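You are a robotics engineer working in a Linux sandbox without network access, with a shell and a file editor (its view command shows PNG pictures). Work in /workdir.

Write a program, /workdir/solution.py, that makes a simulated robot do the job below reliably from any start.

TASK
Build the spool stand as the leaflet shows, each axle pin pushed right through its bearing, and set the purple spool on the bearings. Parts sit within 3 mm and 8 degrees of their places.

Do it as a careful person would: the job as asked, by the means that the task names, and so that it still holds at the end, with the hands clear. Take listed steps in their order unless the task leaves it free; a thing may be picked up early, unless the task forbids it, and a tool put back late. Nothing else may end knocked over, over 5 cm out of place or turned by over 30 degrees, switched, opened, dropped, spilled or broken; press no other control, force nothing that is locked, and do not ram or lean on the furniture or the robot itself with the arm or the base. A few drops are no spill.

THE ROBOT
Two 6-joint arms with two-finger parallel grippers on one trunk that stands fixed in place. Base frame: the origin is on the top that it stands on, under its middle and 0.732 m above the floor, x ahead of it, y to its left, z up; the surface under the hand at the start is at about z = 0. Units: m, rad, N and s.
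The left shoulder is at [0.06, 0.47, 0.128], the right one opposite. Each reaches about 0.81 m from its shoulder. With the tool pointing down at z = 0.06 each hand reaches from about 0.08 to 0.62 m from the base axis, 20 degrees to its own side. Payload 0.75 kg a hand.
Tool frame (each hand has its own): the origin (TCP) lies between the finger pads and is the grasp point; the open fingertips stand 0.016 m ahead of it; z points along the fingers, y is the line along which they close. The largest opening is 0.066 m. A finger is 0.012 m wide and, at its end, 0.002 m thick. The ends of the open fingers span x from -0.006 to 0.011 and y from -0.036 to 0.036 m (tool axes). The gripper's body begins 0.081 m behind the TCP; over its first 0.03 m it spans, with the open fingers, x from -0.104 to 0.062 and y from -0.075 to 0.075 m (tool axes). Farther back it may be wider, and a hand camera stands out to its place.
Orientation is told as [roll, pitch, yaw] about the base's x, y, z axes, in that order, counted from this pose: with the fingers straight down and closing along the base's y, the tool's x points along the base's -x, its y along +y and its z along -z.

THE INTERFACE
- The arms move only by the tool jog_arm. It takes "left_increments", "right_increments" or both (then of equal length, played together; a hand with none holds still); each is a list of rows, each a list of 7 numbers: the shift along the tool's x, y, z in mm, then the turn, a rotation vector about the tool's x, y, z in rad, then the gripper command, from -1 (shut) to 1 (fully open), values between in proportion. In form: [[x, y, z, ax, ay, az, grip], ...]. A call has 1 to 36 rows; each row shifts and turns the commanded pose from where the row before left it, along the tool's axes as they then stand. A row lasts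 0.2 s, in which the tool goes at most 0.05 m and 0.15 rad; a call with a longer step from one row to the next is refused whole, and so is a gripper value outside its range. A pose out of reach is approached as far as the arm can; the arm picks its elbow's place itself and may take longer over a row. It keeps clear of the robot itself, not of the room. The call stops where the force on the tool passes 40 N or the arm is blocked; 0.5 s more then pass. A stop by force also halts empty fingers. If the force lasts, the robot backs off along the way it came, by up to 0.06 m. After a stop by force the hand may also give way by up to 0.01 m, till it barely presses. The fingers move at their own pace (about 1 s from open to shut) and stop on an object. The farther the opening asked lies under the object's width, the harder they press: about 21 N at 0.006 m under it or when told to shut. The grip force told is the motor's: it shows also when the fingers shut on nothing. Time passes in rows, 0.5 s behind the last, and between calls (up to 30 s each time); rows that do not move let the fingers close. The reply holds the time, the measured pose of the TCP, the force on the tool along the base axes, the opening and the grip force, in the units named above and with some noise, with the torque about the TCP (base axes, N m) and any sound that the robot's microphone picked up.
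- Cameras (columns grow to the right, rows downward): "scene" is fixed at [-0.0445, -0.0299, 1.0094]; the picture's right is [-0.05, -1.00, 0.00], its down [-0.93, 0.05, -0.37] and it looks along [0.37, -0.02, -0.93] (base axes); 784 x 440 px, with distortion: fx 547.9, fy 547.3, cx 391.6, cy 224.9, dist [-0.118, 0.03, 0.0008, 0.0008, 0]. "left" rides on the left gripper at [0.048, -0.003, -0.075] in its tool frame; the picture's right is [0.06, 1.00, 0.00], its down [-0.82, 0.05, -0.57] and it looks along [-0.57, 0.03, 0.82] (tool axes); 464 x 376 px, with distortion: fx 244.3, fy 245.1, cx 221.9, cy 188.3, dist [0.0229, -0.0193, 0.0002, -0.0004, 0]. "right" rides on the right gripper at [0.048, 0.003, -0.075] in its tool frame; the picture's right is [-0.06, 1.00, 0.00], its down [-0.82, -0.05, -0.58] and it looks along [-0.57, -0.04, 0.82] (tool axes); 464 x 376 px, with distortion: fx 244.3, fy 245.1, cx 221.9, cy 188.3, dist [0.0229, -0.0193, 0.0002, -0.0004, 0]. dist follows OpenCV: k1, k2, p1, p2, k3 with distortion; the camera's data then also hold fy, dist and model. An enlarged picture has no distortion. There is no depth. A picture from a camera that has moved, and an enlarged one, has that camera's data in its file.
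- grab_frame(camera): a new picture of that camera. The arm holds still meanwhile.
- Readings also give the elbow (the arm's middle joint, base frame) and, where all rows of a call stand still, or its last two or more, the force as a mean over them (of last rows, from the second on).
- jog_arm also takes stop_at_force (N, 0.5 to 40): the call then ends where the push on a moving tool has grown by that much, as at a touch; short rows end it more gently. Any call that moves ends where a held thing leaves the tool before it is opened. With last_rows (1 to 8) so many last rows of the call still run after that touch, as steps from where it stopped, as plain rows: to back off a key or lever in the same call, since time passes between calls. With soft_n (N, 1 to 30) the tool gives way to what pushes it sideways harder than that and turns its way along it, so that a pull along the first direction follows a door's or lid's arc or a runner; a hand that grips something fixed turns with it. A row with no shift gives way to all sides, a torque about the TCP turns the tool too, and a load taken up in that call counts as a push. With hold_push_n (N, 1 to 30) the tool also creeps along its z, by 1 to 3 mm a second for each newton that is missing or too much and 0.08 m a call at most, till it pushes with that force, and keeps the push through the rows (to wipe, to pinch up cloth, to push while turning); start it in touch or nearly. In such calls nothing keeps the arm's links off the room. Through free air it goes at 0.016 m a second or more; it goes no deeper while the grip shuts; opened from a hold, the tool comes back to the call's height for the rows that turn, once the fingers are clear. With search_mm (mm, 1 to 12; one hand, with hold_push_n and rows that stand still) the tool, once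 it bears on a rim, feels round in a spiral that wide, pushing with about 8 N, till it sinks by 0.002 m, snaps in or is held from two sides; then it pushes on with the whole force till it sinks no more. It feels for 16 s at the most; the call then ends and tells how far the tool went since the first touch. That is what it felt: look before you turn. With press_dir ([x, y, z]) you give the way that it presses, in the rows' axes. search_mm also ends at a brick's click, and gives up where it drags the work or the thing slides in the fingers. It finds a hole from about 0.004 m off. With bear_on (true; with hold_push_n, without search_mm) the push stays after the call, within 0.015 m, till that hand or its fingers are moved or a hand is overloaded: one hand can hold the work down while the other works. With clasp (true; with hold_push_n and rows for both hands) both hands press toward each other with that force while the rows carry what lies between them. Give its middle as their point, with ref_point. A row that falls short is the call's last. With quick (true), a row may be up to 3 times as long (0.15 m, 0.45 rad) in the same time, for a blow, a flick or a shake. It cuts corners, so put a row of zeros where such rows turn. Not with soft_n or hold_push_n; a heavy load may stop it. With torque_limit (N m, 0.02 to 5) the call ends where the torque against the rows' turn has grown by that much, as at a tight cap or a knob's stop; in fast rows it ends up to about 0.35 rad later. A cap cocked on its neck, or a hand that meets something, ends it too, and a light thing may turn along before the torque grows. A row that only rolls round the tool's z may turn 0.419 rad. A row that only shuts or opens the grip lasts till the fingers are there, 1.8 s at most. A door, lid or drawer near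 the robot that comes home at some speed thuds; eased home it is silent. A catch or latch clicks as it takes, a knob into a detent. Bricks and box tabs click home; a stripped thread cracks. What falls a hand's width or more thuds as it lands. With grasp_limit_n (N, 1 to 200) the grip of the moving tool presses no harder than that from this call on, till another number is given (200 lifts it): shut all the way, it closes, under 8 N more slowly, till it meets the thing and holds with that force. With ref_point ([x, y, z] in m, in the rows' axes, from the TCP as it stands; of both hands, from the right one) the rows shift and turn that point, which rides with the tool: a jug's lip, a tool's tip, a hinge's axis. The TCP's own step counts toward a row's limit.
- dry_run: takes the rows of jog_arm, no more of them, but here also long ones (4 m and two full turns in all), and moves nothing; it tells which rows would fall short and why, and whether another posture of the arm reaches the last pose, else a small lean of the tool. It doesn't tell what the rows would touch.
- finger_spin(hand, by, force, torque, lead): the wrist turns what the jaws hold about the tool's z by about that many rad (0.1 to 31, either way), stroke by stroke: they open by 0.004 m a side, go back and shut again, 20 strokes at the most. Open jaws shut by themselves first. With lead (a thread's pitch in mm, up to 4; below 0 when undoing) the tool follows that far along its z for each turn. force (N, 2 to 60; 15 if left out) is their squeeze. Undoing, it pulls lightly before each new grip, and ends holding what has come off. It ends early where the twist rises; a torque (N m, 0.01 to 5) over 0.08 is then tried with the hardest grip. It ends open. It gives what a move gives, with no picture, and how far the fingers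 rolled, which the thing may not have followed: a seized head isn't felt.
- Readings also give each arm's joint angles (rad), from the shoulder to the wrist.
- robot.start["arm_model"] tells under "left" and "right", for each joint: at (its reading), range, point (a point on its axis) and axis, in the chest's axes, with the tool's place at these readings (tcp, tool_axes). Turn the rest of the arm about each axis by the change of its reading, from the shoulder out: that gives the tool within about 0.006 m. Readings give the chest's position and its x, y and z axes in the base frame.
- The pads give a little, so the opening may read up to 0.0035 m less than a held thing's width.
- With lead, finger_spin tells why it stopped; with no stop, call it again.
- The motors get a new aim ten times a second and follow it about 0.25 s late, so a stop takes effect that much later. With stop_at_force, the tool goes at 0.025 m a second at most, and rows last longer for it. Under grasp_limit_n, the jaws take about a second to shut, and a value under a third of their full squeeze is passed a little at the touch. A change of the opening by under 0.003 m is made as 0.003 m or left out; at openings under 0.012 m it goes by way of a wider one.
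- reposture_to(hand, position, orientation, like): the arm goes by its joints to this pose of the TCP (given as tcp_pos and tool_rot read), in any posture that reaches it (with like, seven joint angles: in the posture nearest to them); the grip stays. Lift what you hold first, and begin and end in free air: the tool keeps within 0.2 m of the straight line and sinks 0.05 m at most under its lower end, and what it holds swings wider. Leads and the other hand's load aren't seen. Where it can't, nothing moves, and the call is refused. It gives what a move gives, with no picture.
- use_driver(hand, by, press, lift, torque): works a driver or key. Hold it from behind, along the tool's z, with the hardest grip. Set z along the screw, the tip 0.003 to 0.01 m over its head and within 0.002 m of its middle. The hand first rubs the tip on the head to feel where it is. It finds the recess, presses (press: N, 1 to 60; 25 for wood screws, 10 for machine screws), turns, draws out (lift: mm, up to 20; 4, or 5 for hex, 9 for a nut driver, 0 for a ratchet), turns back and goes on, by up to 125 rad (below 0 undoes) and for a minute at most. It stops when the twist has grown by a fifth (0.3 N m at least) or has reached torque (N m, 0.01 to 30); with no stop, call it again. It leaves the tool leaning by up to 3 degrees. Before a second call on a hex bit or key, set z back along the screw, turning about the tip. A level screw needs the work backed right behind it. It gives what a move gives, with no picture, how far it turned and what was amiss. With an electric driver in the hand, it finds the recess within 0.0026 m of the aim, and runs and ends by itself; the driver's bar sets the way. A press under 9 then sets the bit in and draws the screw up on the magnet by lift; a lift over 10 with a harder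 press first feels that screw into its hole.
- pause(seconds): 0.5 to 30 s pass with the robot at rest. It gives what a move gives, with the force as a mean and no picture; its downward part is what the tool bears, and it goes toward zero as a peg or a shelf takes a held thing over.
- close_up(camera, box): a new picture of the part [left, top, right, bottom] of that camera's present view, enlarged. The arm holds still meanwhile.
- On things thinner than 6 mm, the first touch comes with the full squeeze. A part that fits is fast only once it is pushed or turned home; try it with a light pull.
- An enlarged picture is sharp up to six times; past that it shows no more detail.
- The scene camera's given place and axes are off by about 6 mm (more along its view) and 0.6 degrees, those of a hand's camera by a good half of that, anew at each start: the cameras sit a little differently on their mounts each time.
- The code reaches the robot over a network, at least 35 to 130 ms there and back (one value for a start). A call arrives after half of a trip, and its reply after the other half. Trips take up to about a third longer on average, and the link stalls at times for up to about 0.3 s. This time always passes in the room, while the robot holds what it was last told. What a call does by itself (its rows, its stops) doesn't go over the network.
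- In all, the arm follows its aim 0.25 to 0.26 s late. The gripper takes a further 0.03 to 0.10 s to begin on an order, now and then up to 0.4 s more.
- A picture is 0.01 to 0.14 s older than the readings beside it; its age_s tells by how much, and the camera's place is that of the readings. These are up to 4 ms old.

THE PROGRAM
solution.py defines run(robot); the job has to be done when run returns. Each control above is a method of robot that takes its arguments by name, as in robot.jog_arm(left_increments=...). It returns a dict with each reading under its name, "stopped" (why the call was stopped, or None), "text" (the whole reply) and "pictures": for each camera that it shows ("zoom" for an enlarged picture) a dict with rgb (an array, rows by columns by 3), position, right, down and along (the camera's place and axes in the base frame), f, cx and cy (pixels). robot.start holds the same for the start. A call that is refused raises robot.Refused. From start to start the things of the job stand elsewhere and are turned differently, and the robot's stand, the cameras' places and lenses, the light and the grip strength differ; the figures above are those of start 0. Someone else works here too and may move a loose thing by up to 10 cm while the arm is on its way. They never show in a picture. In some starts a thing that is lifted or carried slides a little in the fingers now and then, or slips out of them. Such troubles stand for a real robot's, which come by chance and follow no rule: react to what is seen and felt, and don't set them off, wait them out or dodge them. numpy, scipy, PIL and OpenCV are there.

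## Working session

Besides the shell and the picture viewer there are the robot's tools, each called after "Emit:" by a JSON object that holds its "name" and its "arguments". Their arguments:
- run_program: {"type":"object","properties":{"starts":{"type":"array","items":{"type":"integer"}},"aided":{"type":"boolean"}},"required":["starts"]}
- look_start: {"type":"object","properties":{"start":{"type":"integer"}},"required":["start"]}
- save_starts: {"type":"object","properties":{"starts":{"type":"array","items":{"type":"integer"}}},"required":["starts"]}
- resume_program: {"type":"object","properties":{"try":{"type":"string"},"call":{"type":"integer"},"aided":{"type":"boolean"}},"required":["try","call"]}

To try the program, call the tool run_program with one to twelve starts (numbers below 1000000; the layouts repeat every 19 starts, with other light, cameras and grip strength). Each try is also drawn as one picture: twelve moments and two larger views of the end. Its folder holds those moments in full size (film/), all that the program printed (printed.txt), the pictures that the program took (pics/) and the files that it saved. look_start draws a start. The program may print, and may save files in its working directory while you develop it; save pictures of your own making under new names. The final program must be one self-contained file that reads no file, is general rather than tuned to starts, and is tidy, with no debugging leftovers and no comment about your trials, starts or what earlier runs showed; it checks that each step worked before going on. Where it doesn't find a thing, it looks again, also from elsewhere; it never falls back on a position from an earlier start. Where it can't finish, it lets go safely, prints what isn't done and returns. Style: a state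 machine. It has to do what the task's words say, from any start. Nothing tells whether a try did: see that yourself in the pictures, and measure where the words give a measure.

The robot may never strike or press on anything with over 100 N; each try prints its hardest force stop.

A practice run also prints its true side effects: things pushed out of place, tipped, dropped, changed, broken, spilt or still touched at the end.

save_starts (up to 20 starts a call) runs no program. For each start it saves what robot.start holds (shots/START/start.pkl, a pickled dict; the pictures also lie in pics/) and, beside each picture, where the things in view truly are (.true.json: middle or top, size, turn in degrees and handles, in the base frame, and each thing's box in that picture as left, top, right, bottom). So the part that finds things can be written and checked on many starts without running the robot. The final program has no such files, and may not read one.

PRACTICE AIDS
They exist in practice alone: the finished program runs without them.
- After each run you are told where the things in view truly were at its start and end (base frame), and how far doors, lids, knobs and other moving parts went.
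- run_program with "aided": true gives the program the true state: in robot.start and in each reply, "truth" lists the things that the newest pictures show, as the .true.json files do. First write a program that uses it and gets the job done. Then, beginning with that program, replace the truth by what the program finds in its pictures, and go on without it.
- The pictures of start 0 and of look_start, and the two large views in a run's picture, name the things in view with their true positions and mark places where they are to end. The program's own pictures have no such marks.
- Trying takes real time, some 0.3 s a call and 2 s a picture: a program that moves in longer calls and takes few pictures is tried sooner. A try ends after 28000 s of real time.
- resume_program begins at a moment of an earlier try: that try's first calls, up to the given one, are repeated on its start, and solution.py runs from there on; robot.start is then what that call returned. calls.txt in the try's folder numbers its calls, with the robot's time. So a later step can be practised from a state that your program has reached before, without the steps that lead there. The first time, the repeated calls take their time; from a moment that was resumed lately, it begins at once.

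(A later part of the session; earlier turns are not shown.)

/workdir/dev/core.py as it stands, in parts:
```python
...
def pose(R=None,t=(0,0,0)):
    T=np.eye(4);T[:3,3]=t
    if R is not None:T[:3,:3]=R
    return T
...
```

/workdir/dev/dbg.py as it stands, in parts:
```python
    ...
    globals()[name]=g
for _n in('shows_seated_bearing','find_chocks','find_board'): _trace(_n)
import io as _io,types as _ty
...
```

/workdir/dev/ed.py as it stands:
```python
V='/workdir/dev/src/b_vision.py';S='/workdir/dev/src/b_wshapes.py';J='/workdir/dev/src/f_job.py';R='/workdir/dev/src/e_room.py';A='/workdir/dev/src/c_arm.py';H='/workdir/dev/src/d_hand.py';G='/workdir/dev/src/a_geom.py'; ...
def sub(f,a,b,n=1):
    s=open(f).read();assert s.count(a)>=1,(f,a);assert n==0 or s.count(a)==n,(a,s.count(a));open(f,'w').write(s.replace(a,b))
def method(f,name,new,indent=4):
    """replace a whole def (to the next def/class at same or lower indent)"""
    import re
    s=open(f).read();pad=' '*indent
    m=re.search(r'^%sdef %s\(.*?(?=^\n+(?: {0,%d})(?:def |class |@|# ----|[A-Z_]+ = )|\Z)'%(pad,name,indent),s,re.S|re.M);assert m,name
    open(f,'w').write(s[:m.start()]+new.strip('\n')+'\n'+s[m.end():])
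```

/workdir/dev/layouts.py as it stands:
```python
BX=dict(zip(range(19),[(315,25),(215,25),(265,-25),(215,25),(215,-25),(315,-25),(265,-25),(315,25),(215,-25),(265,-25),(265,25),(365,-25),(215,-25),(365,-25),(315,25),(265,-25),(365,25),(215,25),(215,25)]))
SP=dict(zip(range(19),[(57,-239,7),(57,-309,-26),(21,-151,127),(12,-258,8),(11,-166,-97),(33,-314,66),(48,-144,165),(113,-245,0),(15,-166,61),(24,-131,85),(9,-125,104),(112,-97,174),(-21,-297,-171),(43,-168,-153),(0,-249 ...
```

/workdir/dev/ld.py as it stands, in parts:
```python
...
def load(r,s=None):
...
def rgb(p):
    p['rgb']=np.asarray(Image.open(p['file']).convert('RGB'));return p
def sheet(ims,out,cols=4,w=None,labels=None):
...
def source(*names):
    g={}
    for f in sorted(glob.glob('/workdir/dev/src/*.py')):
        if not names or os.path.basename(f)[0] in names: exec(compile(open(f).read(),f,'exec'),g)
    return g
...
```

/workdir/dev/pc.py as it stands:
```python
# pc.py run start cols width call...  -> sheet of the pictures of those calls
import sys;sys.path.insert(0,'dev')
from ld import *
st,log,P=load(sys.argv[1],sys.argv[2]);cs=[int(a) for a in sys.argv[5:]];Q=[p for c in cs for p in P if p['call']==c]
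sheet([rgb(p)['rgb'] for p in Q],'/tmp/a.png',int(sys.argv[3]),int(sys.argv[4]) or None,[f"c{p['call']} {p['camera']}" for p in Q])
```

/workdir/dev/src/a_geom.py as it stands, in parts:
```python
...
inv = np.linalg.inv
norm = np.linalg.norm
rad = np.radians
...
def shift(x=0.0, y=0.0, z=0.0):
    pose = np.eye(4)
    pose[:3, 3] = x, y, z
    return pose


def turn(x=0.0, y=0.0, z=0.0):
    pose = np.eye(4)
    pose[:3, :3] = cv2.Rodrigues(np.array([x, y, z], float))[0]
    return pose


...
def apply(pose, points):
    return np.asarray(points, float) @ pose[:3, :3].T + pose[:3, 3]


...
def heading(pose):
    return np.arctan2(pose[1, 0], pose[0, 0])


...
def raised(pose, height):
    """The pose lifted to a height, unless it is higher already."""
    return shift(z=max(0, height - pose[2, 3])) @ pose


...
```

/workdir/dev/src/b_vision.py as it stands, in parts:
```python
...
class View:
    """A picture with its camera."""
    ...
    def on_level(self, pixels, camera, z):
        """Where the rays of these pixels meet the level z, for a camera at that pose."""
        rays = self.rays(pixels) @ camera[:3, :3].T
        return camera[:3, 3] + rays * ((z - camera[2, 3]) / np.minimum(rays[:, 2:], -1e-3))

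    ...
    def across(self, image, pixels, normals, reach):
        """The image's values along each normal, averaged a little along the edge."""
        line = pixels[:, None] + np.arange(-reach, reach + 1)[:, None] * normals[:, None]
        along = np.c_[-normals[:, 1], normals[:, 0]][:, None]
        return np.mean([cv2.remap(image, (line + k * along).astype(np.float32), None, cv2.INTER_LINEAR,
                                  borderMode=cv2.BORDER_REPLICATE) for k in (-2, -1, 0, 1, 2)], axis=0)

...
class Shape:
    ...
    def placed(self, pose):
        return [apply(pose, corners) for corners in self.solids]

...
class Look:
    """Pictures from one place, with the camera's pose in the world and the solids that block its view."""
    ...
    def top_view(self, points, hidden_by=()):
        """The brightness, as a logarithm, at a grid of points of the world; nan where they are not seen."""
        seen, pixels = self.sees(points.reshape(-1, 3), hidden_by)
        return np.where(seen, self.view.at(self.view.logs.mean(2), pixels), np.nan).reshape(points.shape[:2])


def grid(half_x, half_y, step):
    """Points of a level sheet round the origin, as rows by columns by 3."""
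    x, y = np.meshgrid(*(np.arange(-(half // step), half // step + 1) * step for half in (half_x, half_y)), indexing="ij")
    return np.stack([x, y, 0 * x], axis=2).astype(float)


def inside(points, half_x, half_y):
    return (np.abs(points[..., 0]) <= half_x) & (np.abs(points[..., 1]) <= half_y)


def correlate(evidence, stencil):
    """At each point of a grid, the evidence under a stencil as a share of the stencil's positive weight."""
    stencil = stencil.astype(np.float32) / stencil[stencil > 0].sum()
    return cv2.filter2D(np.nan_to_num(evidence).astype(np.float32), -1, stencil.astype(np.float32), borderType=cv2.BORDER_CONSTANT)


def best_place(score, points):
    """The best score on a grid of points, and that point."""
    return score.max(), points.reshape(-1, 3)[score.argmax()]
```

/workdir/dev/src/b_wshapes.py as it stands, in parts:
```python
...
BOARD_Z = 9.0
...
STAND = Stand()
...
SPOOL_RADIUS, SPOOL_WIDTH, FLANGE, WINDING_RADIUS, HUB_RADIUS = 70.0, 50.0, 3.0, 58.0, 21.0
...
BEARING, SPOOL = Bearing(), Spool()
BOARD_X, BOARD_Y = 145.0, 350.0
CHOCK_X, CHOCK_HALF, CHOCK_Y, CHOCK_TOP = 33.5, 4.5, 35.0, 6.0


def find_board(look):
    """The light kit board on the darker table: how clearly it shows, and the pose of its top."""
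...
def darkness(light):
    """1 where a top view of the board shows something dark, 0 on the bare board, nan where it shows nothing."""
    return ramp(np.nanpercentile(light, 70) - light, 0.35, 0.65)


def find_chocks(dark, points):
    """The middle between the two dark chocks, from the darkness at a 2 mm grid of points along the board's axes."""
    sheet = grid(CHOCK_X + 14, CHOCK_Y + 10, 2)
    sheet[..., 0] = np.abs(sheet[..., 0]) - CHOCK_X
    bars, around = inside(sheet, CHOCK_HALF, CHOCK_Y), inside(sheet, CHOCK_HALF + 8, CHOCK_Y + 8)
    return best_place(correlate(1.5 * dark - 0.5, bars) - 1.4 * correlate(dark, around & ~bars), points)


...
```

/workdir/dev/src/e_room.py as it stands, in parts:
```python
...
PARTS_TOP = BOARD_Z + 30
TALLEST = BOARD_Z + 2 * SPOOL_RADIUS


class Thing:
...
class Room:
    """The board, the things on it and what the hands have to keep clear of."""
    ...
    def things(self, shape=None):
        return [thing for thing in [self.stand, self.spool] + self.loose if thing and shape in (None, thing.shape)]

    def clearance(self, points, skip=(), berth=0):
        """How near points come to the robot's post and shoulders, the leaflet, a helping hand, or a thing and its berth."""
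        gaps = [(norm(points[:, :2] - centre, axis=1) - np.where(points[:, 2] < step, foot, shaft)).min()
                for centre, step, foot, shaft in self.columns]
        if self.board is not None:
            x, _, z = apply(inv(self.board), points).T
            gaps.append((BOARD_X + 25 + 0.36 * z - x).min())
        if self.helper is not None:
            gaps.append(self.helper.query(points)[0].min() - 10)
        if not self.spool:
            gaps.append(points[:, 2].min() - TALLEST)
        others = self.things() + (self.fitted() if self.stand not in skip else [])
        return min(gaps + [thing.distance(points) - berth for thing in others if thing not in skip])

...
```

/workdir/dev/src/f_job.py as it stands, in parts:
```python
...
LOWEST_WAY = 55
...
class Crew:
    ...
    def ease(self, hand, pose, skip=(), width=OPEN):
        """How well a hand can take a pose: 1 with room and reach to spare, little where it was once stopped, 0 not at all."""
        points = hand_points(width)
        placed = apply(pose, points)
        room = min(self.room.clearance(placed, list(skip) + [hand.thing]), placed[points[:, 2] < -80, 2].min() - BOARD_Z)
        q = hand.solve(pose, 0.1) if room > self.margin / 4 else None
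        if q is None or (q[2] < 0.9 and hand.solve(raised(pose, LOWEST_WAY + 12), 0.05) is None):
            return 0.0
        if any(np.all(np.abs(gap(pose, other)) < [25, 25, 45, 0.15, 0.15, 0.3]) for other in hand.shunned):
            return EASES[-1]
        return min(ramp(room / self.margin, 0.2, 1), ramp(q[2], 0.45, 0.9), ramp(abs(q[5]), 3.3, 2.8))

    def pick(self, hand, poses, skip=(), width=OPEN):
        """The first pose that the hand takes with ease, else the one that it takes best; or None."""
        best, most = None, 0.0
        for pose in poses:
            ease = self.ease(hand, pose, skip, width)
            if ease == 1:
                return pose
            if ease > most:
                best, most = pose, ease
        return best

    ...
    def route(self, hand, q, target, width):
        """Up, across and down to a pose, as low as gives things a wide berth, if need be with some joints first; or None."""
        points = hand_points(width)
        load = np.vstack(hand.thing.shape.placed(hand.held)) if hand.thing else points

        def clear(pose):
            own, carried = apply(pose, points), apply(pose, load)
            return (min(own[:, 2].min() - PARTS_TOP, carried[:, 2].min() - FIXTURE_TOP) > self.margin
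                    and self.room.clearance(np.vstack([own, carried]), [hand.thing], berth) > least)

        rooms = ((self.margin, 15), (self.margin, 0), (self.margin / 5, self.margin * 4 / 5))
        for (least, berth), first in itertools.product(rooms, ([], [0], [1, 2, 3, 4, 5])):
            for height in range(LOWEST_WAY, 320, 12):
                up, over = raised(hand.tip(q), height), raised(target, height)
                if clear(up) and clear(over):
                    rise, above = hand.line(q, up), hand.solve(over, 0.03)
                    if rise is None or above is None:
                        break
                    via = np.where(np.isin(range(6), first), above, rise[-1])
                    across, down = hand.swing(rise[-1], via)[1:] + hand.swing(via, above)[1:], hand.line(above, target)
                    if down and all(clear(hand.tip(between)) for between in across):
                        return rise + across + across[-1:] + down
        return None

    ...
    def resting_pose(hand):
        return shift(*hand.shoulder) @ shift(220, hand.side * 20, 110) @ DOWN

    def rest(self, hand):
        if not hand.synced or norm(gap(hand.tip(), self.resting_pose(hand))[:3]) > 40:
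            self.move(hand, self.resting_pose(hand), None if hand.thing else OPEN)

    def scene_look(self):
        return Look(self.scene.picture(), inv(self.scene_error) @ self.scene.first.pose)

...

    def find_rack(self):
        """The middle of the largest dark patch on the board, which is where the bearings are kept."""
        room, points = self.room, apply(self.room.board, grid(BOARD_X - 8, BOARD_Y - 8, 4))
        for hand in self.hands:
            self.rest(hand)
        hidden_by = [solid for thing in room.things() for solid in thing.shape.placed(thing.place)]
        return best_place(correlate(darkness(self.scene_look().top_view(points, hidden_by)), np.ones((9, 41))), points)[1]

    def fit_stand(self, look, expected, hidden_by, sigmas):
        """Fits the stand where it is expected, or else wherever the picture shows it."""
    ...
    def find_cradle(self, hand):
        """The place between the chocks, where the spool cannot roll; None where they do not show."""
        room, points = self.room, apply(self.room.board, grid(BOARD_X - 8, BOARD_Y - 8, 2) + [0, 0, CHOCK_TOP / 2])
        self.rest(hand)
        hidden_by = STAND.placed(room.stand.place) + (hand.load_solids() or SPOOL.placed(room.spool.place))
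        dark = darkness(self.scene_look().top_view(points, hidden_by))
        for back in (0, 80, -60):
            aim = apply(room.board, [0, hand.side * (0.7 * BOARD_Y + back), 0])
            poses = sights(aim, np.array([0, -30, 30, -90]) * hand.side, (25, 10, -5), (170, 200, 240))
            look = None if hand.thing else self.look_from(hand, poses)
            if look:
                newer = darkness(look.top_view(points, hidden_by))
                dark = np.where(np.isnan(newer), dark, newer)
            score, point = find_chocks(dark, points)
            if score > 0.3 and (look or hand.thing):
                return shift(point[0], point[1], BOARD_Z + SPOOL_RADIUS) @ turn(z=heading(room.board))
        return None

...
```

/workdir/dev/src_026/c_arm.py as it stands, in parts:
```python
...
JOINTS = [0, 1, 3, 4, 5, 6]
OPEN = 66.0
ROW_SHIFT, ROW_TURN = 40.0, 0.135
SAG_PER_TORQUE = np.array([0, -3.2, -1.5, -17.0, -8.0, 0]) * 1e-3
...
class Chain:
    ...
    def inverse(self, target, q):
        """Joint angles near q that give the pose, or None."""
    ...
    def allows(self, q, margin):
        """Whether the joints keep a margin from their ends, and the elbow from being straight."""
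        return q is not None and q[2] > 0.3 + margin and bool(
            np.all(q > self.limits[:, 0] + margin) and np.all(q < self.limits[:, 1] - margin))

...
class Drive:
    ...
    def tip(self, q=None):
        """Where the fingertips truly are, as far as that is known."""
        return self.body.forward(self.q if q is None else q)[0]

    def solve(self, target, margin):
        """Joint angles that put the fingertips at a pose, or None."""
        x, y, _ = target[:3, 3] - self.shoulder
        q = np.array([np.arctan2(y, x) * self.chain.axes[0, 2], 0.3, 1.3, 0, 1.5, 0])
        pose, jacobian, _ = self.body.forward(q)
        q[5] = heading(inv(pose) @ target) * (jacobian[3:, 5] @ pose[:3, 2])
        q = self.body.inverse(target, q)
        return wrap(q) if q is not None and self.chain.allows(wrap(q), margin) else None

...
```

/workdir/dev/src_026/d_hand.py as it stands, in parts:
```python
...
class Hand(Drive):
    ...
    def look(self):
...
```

View /workdir/runs/027_start22/film.png

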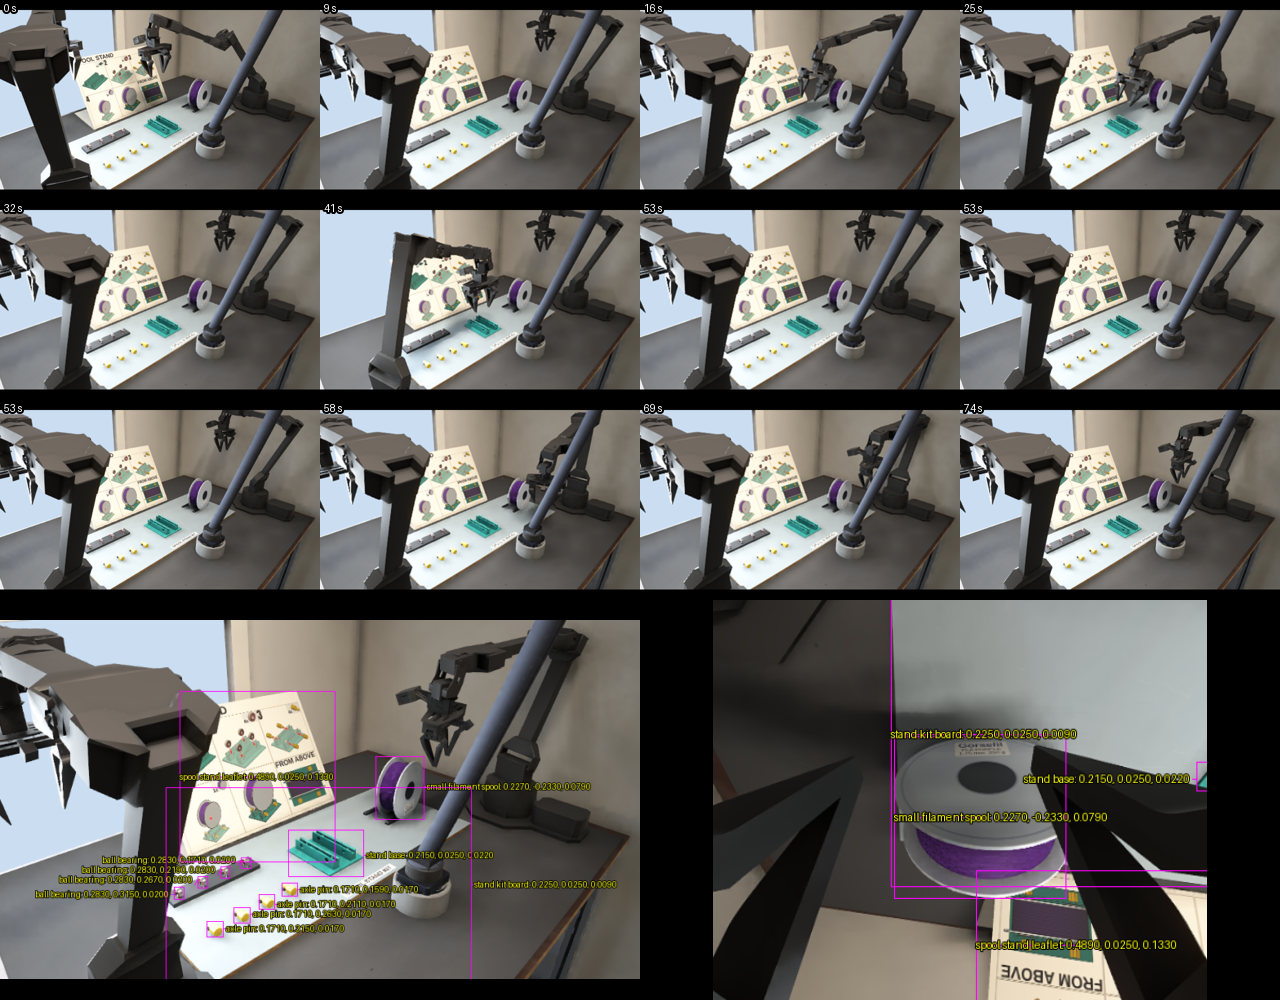

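```bash
cd /workdir; python3 - <<'X'
import sys;sys.path.insert(0,'/workdir/dev')
from ld import *
st,log,P=load(27,22)
for e in log:
    if e[1] in('jog_arm','reposture_to') and e[0]>28:
        r=e[3];n='right' if 'right_increments' in e[2] or e[2].get('hand')=='right' else 'left'
        print(e[0],e[1],n,len(e[2].get(n+'_increments',[])),r[n+'_tcp_pos'],r[n+'_joint angles'],r[n+'_elbow'],r[n+'_wrist_force'])
X
python3 dev/pc.py 27 22 2 784 27 28; for d in runs/02[4-7]_start*; do echo -n "$d "; grep -m1 " rack" $d/trace.txt; done
```

```text
30 jog_arm right 20 [0.0659, -0.1694, 0.117] [1.6, -0.033, 0.0, 1.997, -0.077, 1.311, 2.773] [0.059, -0.4198, 0.4299] [-1.6, 4.4, 1.5]
36 jog_arm right 15 [0.009, -0.2581, 0.1167] [1.958, -0.375, 0.0, 2.34, -0.176, 1.218, 2.039] [0.081, -0.5211, 0.429] [1.9, -1.4, -4.0]
42 jog_arm right 17 [0.0112, -0.2583, 0.1358] [1.948, -0.377, 0.0, 2.276, -0.171, 1.318, 1.991] [0.0799, -0.521, 0.429] [0.9, 2.7, 0.9]
43 jog_arm right 17 [0.0157, -0.2556, 0.1439] [1.922, -0.377, 0.0, 2.246, -0.164, 1.351, 1.916] [0.079, -0.5218, 0.429] [-7.2, 6.3, -1.2]
44 jog_arm right 17 [0.0825, -0.2464, 0.1622] [1.587, -0.384, 0.0, 2.185, -0.131, 1.401, 1.559] [0.0611, -0.527, 0.4279] [0.7, 2.7, 1.6]
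45 jog_arm right 15 [0.0887, -0.2471, 0.1631] [1.555, -0.382, 0.0, 2.182, -0.127, 1.405, 1.51] [0.059, -0.527, 0.4289] [0.2, 3.0, 2.3]
46 jog_arm right 15 [0.0977, -0.2459, 0.1658] [1.51, -0.379, 0.0, 2.169, -0.122, 1.408, 1.45] [0.0571, -0.5261, 0.4288] [1.3, 5.5, 4.1]
47 jog_arm right 15 [0.112, -0.2482, 0.1686] [1.445, -0.379, 0.0, 2.157, -0.119, 1.422, 1.365] [0.0532, -0.5251, 0.4288] [1.4, 2.8, 2.7]
48 jog_arm right 15 [0.1274, -0.2497, 0.1729] [1.372, -0.377, 0.0, 2.142, -0.113, 1.429, 1.278] [0.0491, -0.5239, 0.4291] [2.5, 8.2, 5.5]
49 jog_arm right 14 [0.1454, -0.2548, 0.176] [1.286, -0.377, 0.0, 2.131, -0.108, 1.436, 1.171] [0.044, -0.523, 0.429] [1.9, 6.5, 6.0]
runs/024_start1 27   rack [290.73 230.24   9.  ]
runs/024_start15 27   rack [340.43 232.13   9.  ]
runs/024_start2 47   rack [326.4  182.05   9.  ]
runs/024_start4 47   rack [280.08 185.79   9.  ]
runs/025_start1 27   rack [290.64 230.29   9.  ]
runs/025_start10 44   rack [332.23 238.58   9.  ]
runs/025_start12 27   rack [285.37 184.89   9.  ]
runs/025_start13 48   rack [436.3  185.25   9.  ]
runs/025_start14 27   rack [381.52 229.25   9.  ]
runs/025_start16 27   rack [432.59 237.58   9.  ]
runs/025_start17 49   rack [288.85 234.35   9.  ]
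runs/025_start18 27   rack [288.77 230.94   9.  ]
runs/025_start4 47   rack [280.46 185.54   9.  ]
runs/025_start7 27   rack [374.07 232.69   9.  ]
runs/026_start18 runs/027_start0 43   rack [380.25 236.59   9.  ]
runs/027_start12 27   rack [283.05 185.03   9.  ]
runs/027_start15 49   rack [341.25 231.89   9.  ]
runs/027_start16 27   rack [430.89 236.09   9.  ]
runs/027_start18 27   rack [288.   231.09   9.  ]
runs/027_start22 27   rack [ 111.51 -262.55    9.  ]
runs/027_start25 47   rack [332.85 183.25   9.  ]
runs/027_start27 44   rack [282.87 181.97   9.  ]
```

View /tmp/a.png

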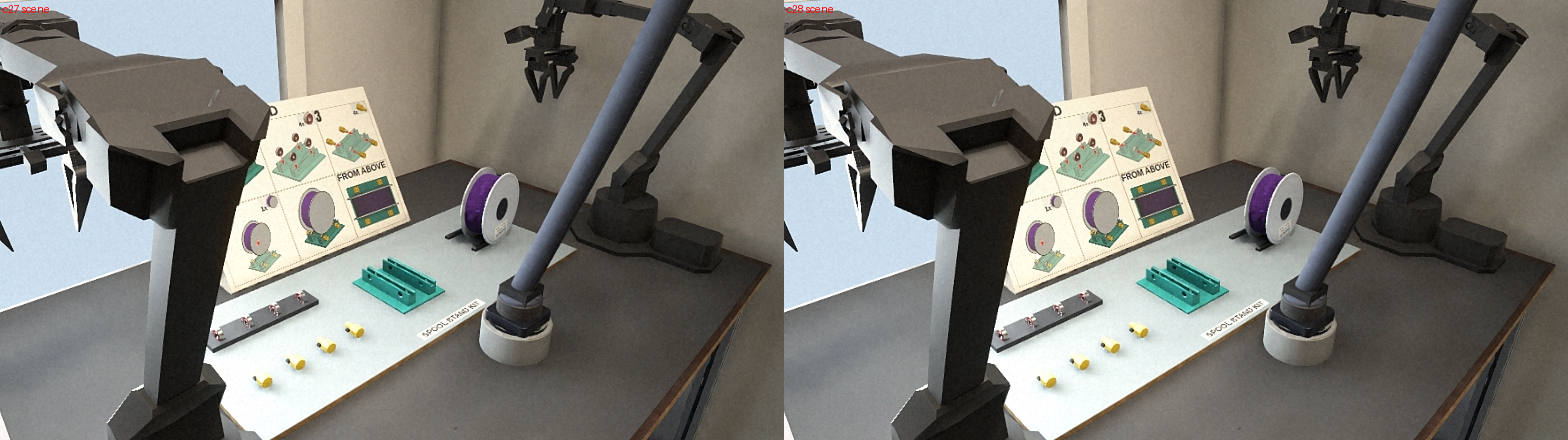

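```bash
cd /workdir; cat > /tmp/t.py <<'X'
import sys;sys.path.insert(0,'/workdir/dev')
from ld import *
g=source();st,log,P=load(27,22);p=[q for q in P if q['call']==27][0];v=g['View'](rgb(p));print(v.pose[:3,3])
print(v.on_level([(455,160),(600,208),(770,265),(640,435),(0,300),(230,238)],v.pose,0))
for d in sorted(glob.glob('runs/02[4-7]_start*')):
    st,log=pickle.load(open(d+'/rec.pkl','rb'));o=[]
    for n in('left','right'):
        Q=np.array([e[3][n+'_joint angles'] for e in log if n+'_joint angles' in e[3]]);ex=np.sin(-Q[:,1])*np.sin(Q[:,0]);o.append(round(ex.max(),2))
    print(d[5:],o,end='; ')
X
export OMP_NUM_THREADS=1; python3 /tmp/t.py
```

```text
[-334.8  578.4  492.5]
[[ 597.67 -556.      0.  ]
 [ 151.62 -541.18    0.  ]
 [-210.32 -534.36    0.  ]
 [-207.83   51.17    0.  ]
 [ 660.09  553.19    0.  ]
 [ 594.13  141.91    0.  ]]
024_start1 [np.float64(0.56), np.float64(0.0)]; 024_start15 [np.float64(0.24), np.float64(0.08)]; 024_start2 [np.float64(0.24), np.float64(0.09)]; 024_start4 [np.float64(0.02), np.float64(0.18)]; 025_start1 [np.float64(0.5), np.float64(0.14)]; 025_start10 [np.float64(0.39), np.float64(0.0)]; 025_start12 [np.float64(0.31), np.float64(0.36)]; 025_start13 [np.float64(0.08), np.float64(-0.04)]; 025_start14 [np.float64(0.23), np.float64(0.0)]; 025_start16 [np.float64(0.07), np.float64(-0.04)]; 025_start17 [np.float64(0.5), np.float64(0.08)]; 025_start18 [np.float64(0.05), np.float64(-0.04)]; 025_start4 [np.float64(0.29), np.float64(0.17)]; 025_start7 [np.float64(0.26), np.float64(-0.03)]; 026_start18 [np.float64(-0.04), np.float64(-0.04)]; 027_start0 [np.float64(0.26), np.float64(-0.0)]; 027_start12 [np.float64(0.24), np.float64(0.36)]; 027_start15 [np.float64(0.25), np.float64(0.08)]; 027_start16 [np.float64(0.14), np.float64(-0.03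)]; 027_start18 [np.float64(0.45), np.float64(0.22)]; 027_start22 [np.float64(-0.0), np.float64(0.37)]; 027_start25 [np.float64(0.24), np.float64(0.09)]; 027_start27 [np.float64(0.27), np.float64(0.18)]; 
```

Emit:
{"name": "save_starts", "arguments": {"starts": [100,101,102,103,104,105,106,107,108,109,110,111,112,113,114,115,116,117,118,119]}}

```text
shots/100: start.pkl, pics/000_scene.true.json, pics/000_right.true.json, pics/000_left.true.json
shots/101: start.pkl, pics/000_scene.true.json, pics/000_right.true.json, pics/000_left.true.json
shots/102: start.pkl, pics/000_scene.true.json, pics/000_right.true.json, pics/000_left.true.json
shots/103: start.pkl, pics/000_scene.true.json, pics/000_right.true.json, pics/000_left.true.json
shots/104: start.pkl, pics/000_scene.true.json, pics/000_right.true.json, pics/000_left.true.json
shots/105: start.pkl, pics/000_scene.true.json, pics/000_right.true.json, pics/000_left.true.json
shots/106: start.pkl, pics/000_scene.true.json, pics/000_right.true.json, pics/000_left.true.json
shots/107: start.pkl, pics/000_scene.true.json, pics/000_right.true.json, pics/000_left.true.json
shots/108: start.pkl, pics/000_scene.true.json, pics/000_right.true.json, pics/000_left.true.json
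shots/109: start.pkl, pics/000_scene.true.json, pics/000_right.true.json, pics/000_left.true.json
shots/110: start.pkl, pics/000_scene.true.json, pics/000_right.true.json, pics/000_left.true.json
shots/111: start.pkl, pics/000_scene.true.json, pics/000_right.true.json, pics/000_left.true.json
shots/112: start.pkl, pics/000_scene.true.json, pics/000_right.true.json, pics/000_left.true.json
shots/113: start.pkl, pics/000_scene.true.json, pics/000_right.true.json, pics/000_left.true.json
shots/114: start.pkl, pics/000_scene.true.json, pics/000_right.true.json, pics/000_left.true.json
shots/115: start.pkl, pics/000_scene.true.json, pics/000_right.true.json, pics/000_left.true.json
shots/116: start.pkl, pics/000_scene.true.json, pics/000_right.true.json, pics/000_left.true.json
shots/117: start.pkl, pics/000_scene.true.json, pics/000_right.true.json, pics/000_left.true.json
shots/118: start.pkl, pics/000_scene.true.json, pics/000_right.true.json, pics/000_left.true.json
shots/119: start.pkl, pics/000_scene.true.json, pics/000_right.true.json, pics/000_left.true.json
```

```bash
cd /workdir; python3 - <<'X'
import sys;sys.path.insert(0,'/workdir/dev')
from ld import *
ims=[];L=[]
for s in range(100,120):
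    st=pickle.load(open(f'shots/{s}/start.pkl','rb'));p=st['pictures']['scene'];ims.append(np.asarray(p['rgb']));L.append(f"{s} {np.round(p['position'],2)}")
sheet(ims,'/tmp/a.png',4,450,L)
X
```

```text
(no output)
```

View /tmp/a.png

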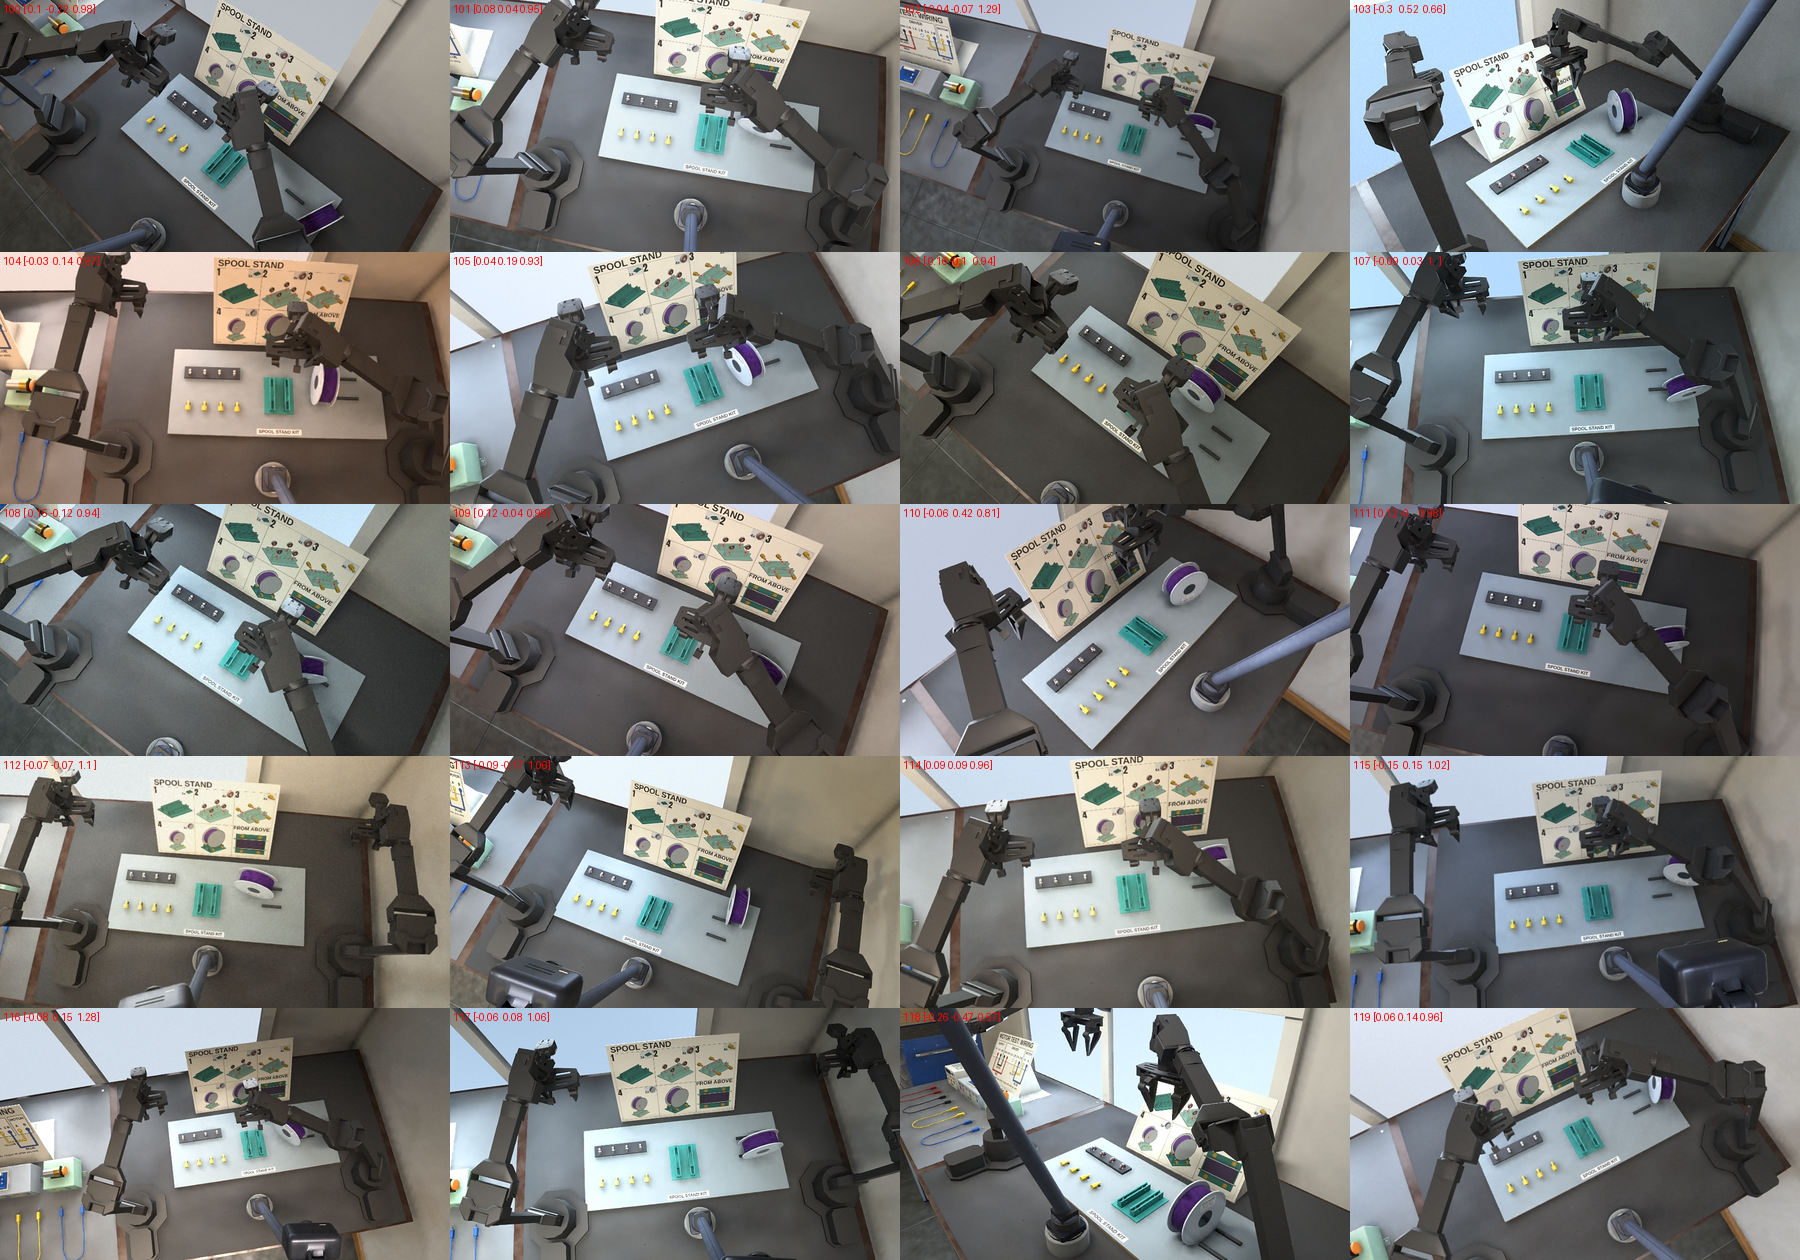

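```bash
cd /workdir; cat > /tmp/e.py <<'X'
import sys;sys.path.insert(0,'/workdir/dev')
from ed import *
sub(A,'''    def solve(self, target, margin):''','''    def elbow(self, q):
        """The corner of the upper arm that stands out behind the elbow."""
        return apply(shift(*self.shoulder) @ turn(z=q[0] * self.chain.axes[0, 2]) @ turn(y=q[1]), [0, 0, UPPER_ARM])

    def solve(self, target, margin):''')
sub(A,'OPEN = 66.0\n','OPEN, UPPER_ARM, ARM_RADIUS = 66.0, 264.0, 25.0\n')
sub(R,'''TALLEST = BOARD_Z + 2 * SPOOL_RADIUS
''','''TALLEST = BOARD_Z + 2 * SPOOL_RADIUS
WALL_BESIDE_BOARD = 265.0
''')
sub(R,'''    def clearance(self, points, skip=(), berth=0):
        """How near points come to the robot's post and shoulders, the leaflet, a helping hand, or a thing and its berth."""
        gaps = [(norm(points[:, :2] - centre, axis=1) - np.where(points[:, 2] < step, foot, shaft)).min()
                for centre, step, foot, shaft in self.columns]
''','''    def from_wall(self, points):
        """How near points come to the wall that stands to the right of the board."""
        return np.inf if self.board is None else apply(inv(self.board), points)[:, 1].min() + BOARD_Y + WALL_BESIDE_BOARD

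    def clearance(self, points, skip=(), berth=0):
        """How near points come to the robot's post and shoulders, the wall, the leaflet, a helping hand, or a thing and its berth."""
        gaps = [(norm(points[:, :2] - centre, axis=1) - np.where(points[:, 2] < step, foot, shaft)).min()
                for centre, step, foot, shaft in self.columns] + [self.from_wall(points)]
''')
sub(J,'''        if q is None or (q[2] < 0.9 and hand.solve(raised(pose, LOWEST_WAY + 12), 0.05) is None):
            return 0.0
''','''        above = None if q is None else hand.body.inverse(raised(pose, LOWEST_WAY + 12), q)
        if not hand.chain.allows(above, 0.05) or self.elbow_room(hand, [q, above]) < 20:
            return 0.0
''')
sub(J,'''    def pick(self, hand, poses''','''    def elbow_room(self, hand, path):
        return self.room.from_wall([hand.elbow(q) for q in path]) - ARM_RADIUS

    def pick(self, hand, poses''')
sub(J,'''                    if down and all(clear(hand.tip(between)) for between in across):
                        return rise + across + across[-1:] + down
''','''                    if (down and all(clear(hand.tip(between)) for between in across)
                            and self.elbow_room(hand, rise + across + down) > min(least, self.elbow_room(hand, [q]) - 1)):
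                        return rise + across + across[-1:] + down
''')
sub(J,'shift(220, hand.side * 20, 110)','shift(220, 0, 110)')
method(J,'find_rack','''
    def find_rack(self):
        """The middle of the long dark rack on the board, which is where the bearings are kept."""
        room, points = self.room, apply(self.room.board, grid(BOARD_X - 8, BOARD_Y - 8, 4))
        for hand in self.hands:
            self.rest(hand)
        hidden_by = [solid for thing in room.things() for solid in thing.shape.placed(thing.place)]
        return find_bars(darkness(self.scene_look().top_view(points, hidden_by)), points, [0], RACK_X, RACK_Y)[1]
''')
method(S,'find_chocks','''
def find_bars(dark, points, middles, half_x, half_y):
    """How clearly and where dark bars lie side by side on the light board, from the darkness at a grid of points along its axes."""
    step = round(norm(points[0, 1] - points[0, 0]))
    sheet = grid(max(middles) + half_x + 6 * step, half_y + 6 * step, step)
    bars, around = (np.any([inside(sheet - [x, 0, 0], half_x + more, half_y + more) for x in middles], axis=0) for more in (0, 4 * step))
    return best_place(correlate(1.5 * dark - 0.5, bars) - 1.4 * correlate(dark, around & ~bars), points)
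''',0)
sub(J,'find_chocks(dark, points)','find_bars(dark, points, [-CHOCK_X, CHOCK_X], CHOCK_HALF, CHOCK_Y)')
sub(S,'CHOCK_X, CHOCK_HALF, CHOCK_Y, CHOCK_TOP = 33.5, 4.5, 35.0, 6.0\n','CHOCK_X, CHOCK_HALF, CHOCK_Y, CHOCK_TOP = 33.5, 4.5, 35.0, 6.0\nRACK_X, RACK_Y = 20.0, 92.0\n')
sub(D,"'find_chocks'","'find_bars'")
X
python3 /tmp/e.py; cat > dev/t_scene.py <<'X'
import sys;sys.path.insert(0,'/workdir/dev')
from ld import *
from layouts import *
g=source();globals().update({k:v for k,v in g.items() if k[0]!='_'})
def cases():
    for s in list(range(19))+list(range(100,120)):
        yield s,pickle.load(open(f'/workdir/shots/{s}/start.pkl','rb'))['pictures']['scene']
    st,log,P=load(27,22);yield 22,rgb([q for q in P if q['call']==27][0])
for s,p in cases():
    v=View(p);look=Look(v,v.pose);bx,by=BX[s%19];c,board=find_board(look);room=Room([]);room.board=board
    pts=apply(board,grid(BOARD_X-8,BOARD_Y-8,4));hid=STAND.placed(shift(bx,by,9))+SPOOL.placed(shift(bx+SP[s%19][0],by+SP[s%19][1],79)@turn(z=rad(SP[s%19][2]-90)))
    sc,pt=find_bars(darkness(look.top_view(pts,hid)),pts,[0],RACK_X,RACK_Y)
    print(s,round(c,2),(board[:2,3]-[bx+10,by]).round(),round(np.degrees(heading(board))),'rack',round(sc,2),(pt[:2]-[bx+69,by+218]).round(),end=' | ' if s%2==0 else '\n')
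X
export OMP_NUM_THREADS=1; python3 dev/t_scene.py
```

```text
0 0.83 [5. 3.] 0 rack 0.38 [6. 5.] | 1 0.66 [ 5. 11.] -1 rack 0.11 [6. 8.]
2 0.77 [ 3. -3.] 1 rack 0.45 [ 0. -4.] | 3 0.66 [ 5. 11.] 0 rack 0.41 [  62. -531.]
4 0.6 [-7. -3.] 1 rack 0.39 [-10.  -4.] | 5 0.49 [ 5. 13.] 0 rack 0.42 [6. 7.]
6 0.58 [  3. -15.] 1 rack 0.43 [  0. -12.] | 7 0.56 [-3.  7.] 0 rack 0.42 [-2.  9.]
8 0.73 [ 5. -7.] -1 rack 0.3 [  57. -531.] | 9 0.74 [-5.  9.] 1 rack 0.36 [-4.  8.]
10 0.77 [-5.  7.] 0 rack 0.59 [-4.  9.] | 11 0.62 [11. -3.] 1 rack 0.34 [ 8. 32.]
12 0.41 [13.  1.] 1 rack 0.71 [10. -4.] | 13 0.65 [3. 9.] 0 rack 0.41 [ 0. 43.]
14 0.67 [17.  3.] 0 rack 0.44 [18.  5.] | 15 0.6 [-13.   1.] -1 rack 0.25 [-8. -6.]
16 0.54 [ -1. -17.] 0 rack 0.67 [  0. -19.] | 17 0.79 [5. 3.] 1 rack 0.54 [2. 2.]
18 0.72 [-3.  7.] 0 rack 0.68 [-2.  5.] | 100 0.61 [ -3. -11.] 0 rack 0.73 [-2. -9.] | 101 0.65 [ -1. -19.] 0 rack 0.57 [ -4. -21.]
102 0.58 [ 13. -13.] 1 rack 0.52 [ 10. -10.] | 103 0.58 [-3. -7.] 1 rack 0.74 [ -2. -12.]
104 0.48 [-5.  1.] -1 rack 0.37 [  47. -515.] | 105 0.54 [7. 3.] 1 rack 0.7 [  66. -313.]
106 0.52 [-1.  1.] -1 rack 0.6 [4. 2.] | 107 0.66 [ 1. -3.] 0 rack 0.1 [  58. -545.]
108 0.74 [ 11. -11.] 0 rack 0.82 [12. -9.] | 109 0.71 [-3.  3.] 0 rack 0.64 [-2.  5.]
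110 0.66 [15. -7.] 0 rack 0.7 [16. -9.] | 111 0.65 [11. 23.] 0 rack 0.61 [16. 21.]
112 0.79 [ 1. -9.] 0 rack 0.38 [  2. -11.] | 113 0.68 [ 9. -1.] -1 rack 0.58 [10. -4.]
114 0.54 [ 9. 11.] -1 rack 0.56 [14. 12.] | 115 0.75 [5. 3.] 0 rack 0.46 [6. 1.]
116 0.6 [11. -7.] 0 rack 0.61 [  68. -265.] | 117 0.74 [-7. -5.] -1 rack 0.62 [-6. -8.]
118 0.36 [-11.  -3.] 1 rack 0.57 [-10.   0.] | 119 0.5 [13. -7.] 0 rack 0.61 [  70. -473.]
22 0.45 [  5. -13.] 0 rack 0.37 [-170. -487.] | 
```

```bash
cd /workdir; cat > /tmp/t.py <<'X'
import sys;sys.path.insert(0,'/workdir/dev')
from ld import *
from layouts import *
g=source();globals().update({k:v for k,v in g.items() if k[0]!='_'})
ims=[];L=[]
for s in (0,1,3,8,107,104,108,22):
    if s==22: st,log,P=load(27,22);p=rgb([q for q in P if q['call']==27][0])
    else: p=pickle.load(open(f'/workdir/shots/{s}/start.pkl','rb'))['pictures']['scene']
    v=View(p);look=Look(v,v.pose);c,board=find_board(look);pts=apply(board,grid(BOARD_X-8,BOARD_Y-8,2))
    l=look.top_view(pts);d=darkness(l);ims.append(np.uint8(np.nan_to_num(np.dstack([np.clip((l-np.nanpercentile(l,70))*150+220,0,255)]*2+[d*255])))[::-1,::-1].copy());L.append(s)
sheet(ims,'/tmp/a.png',3,None,L)
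X
export OMP_NUM_THREADS=1; python3 /tmp/t.py
```

```text
(no output)
```

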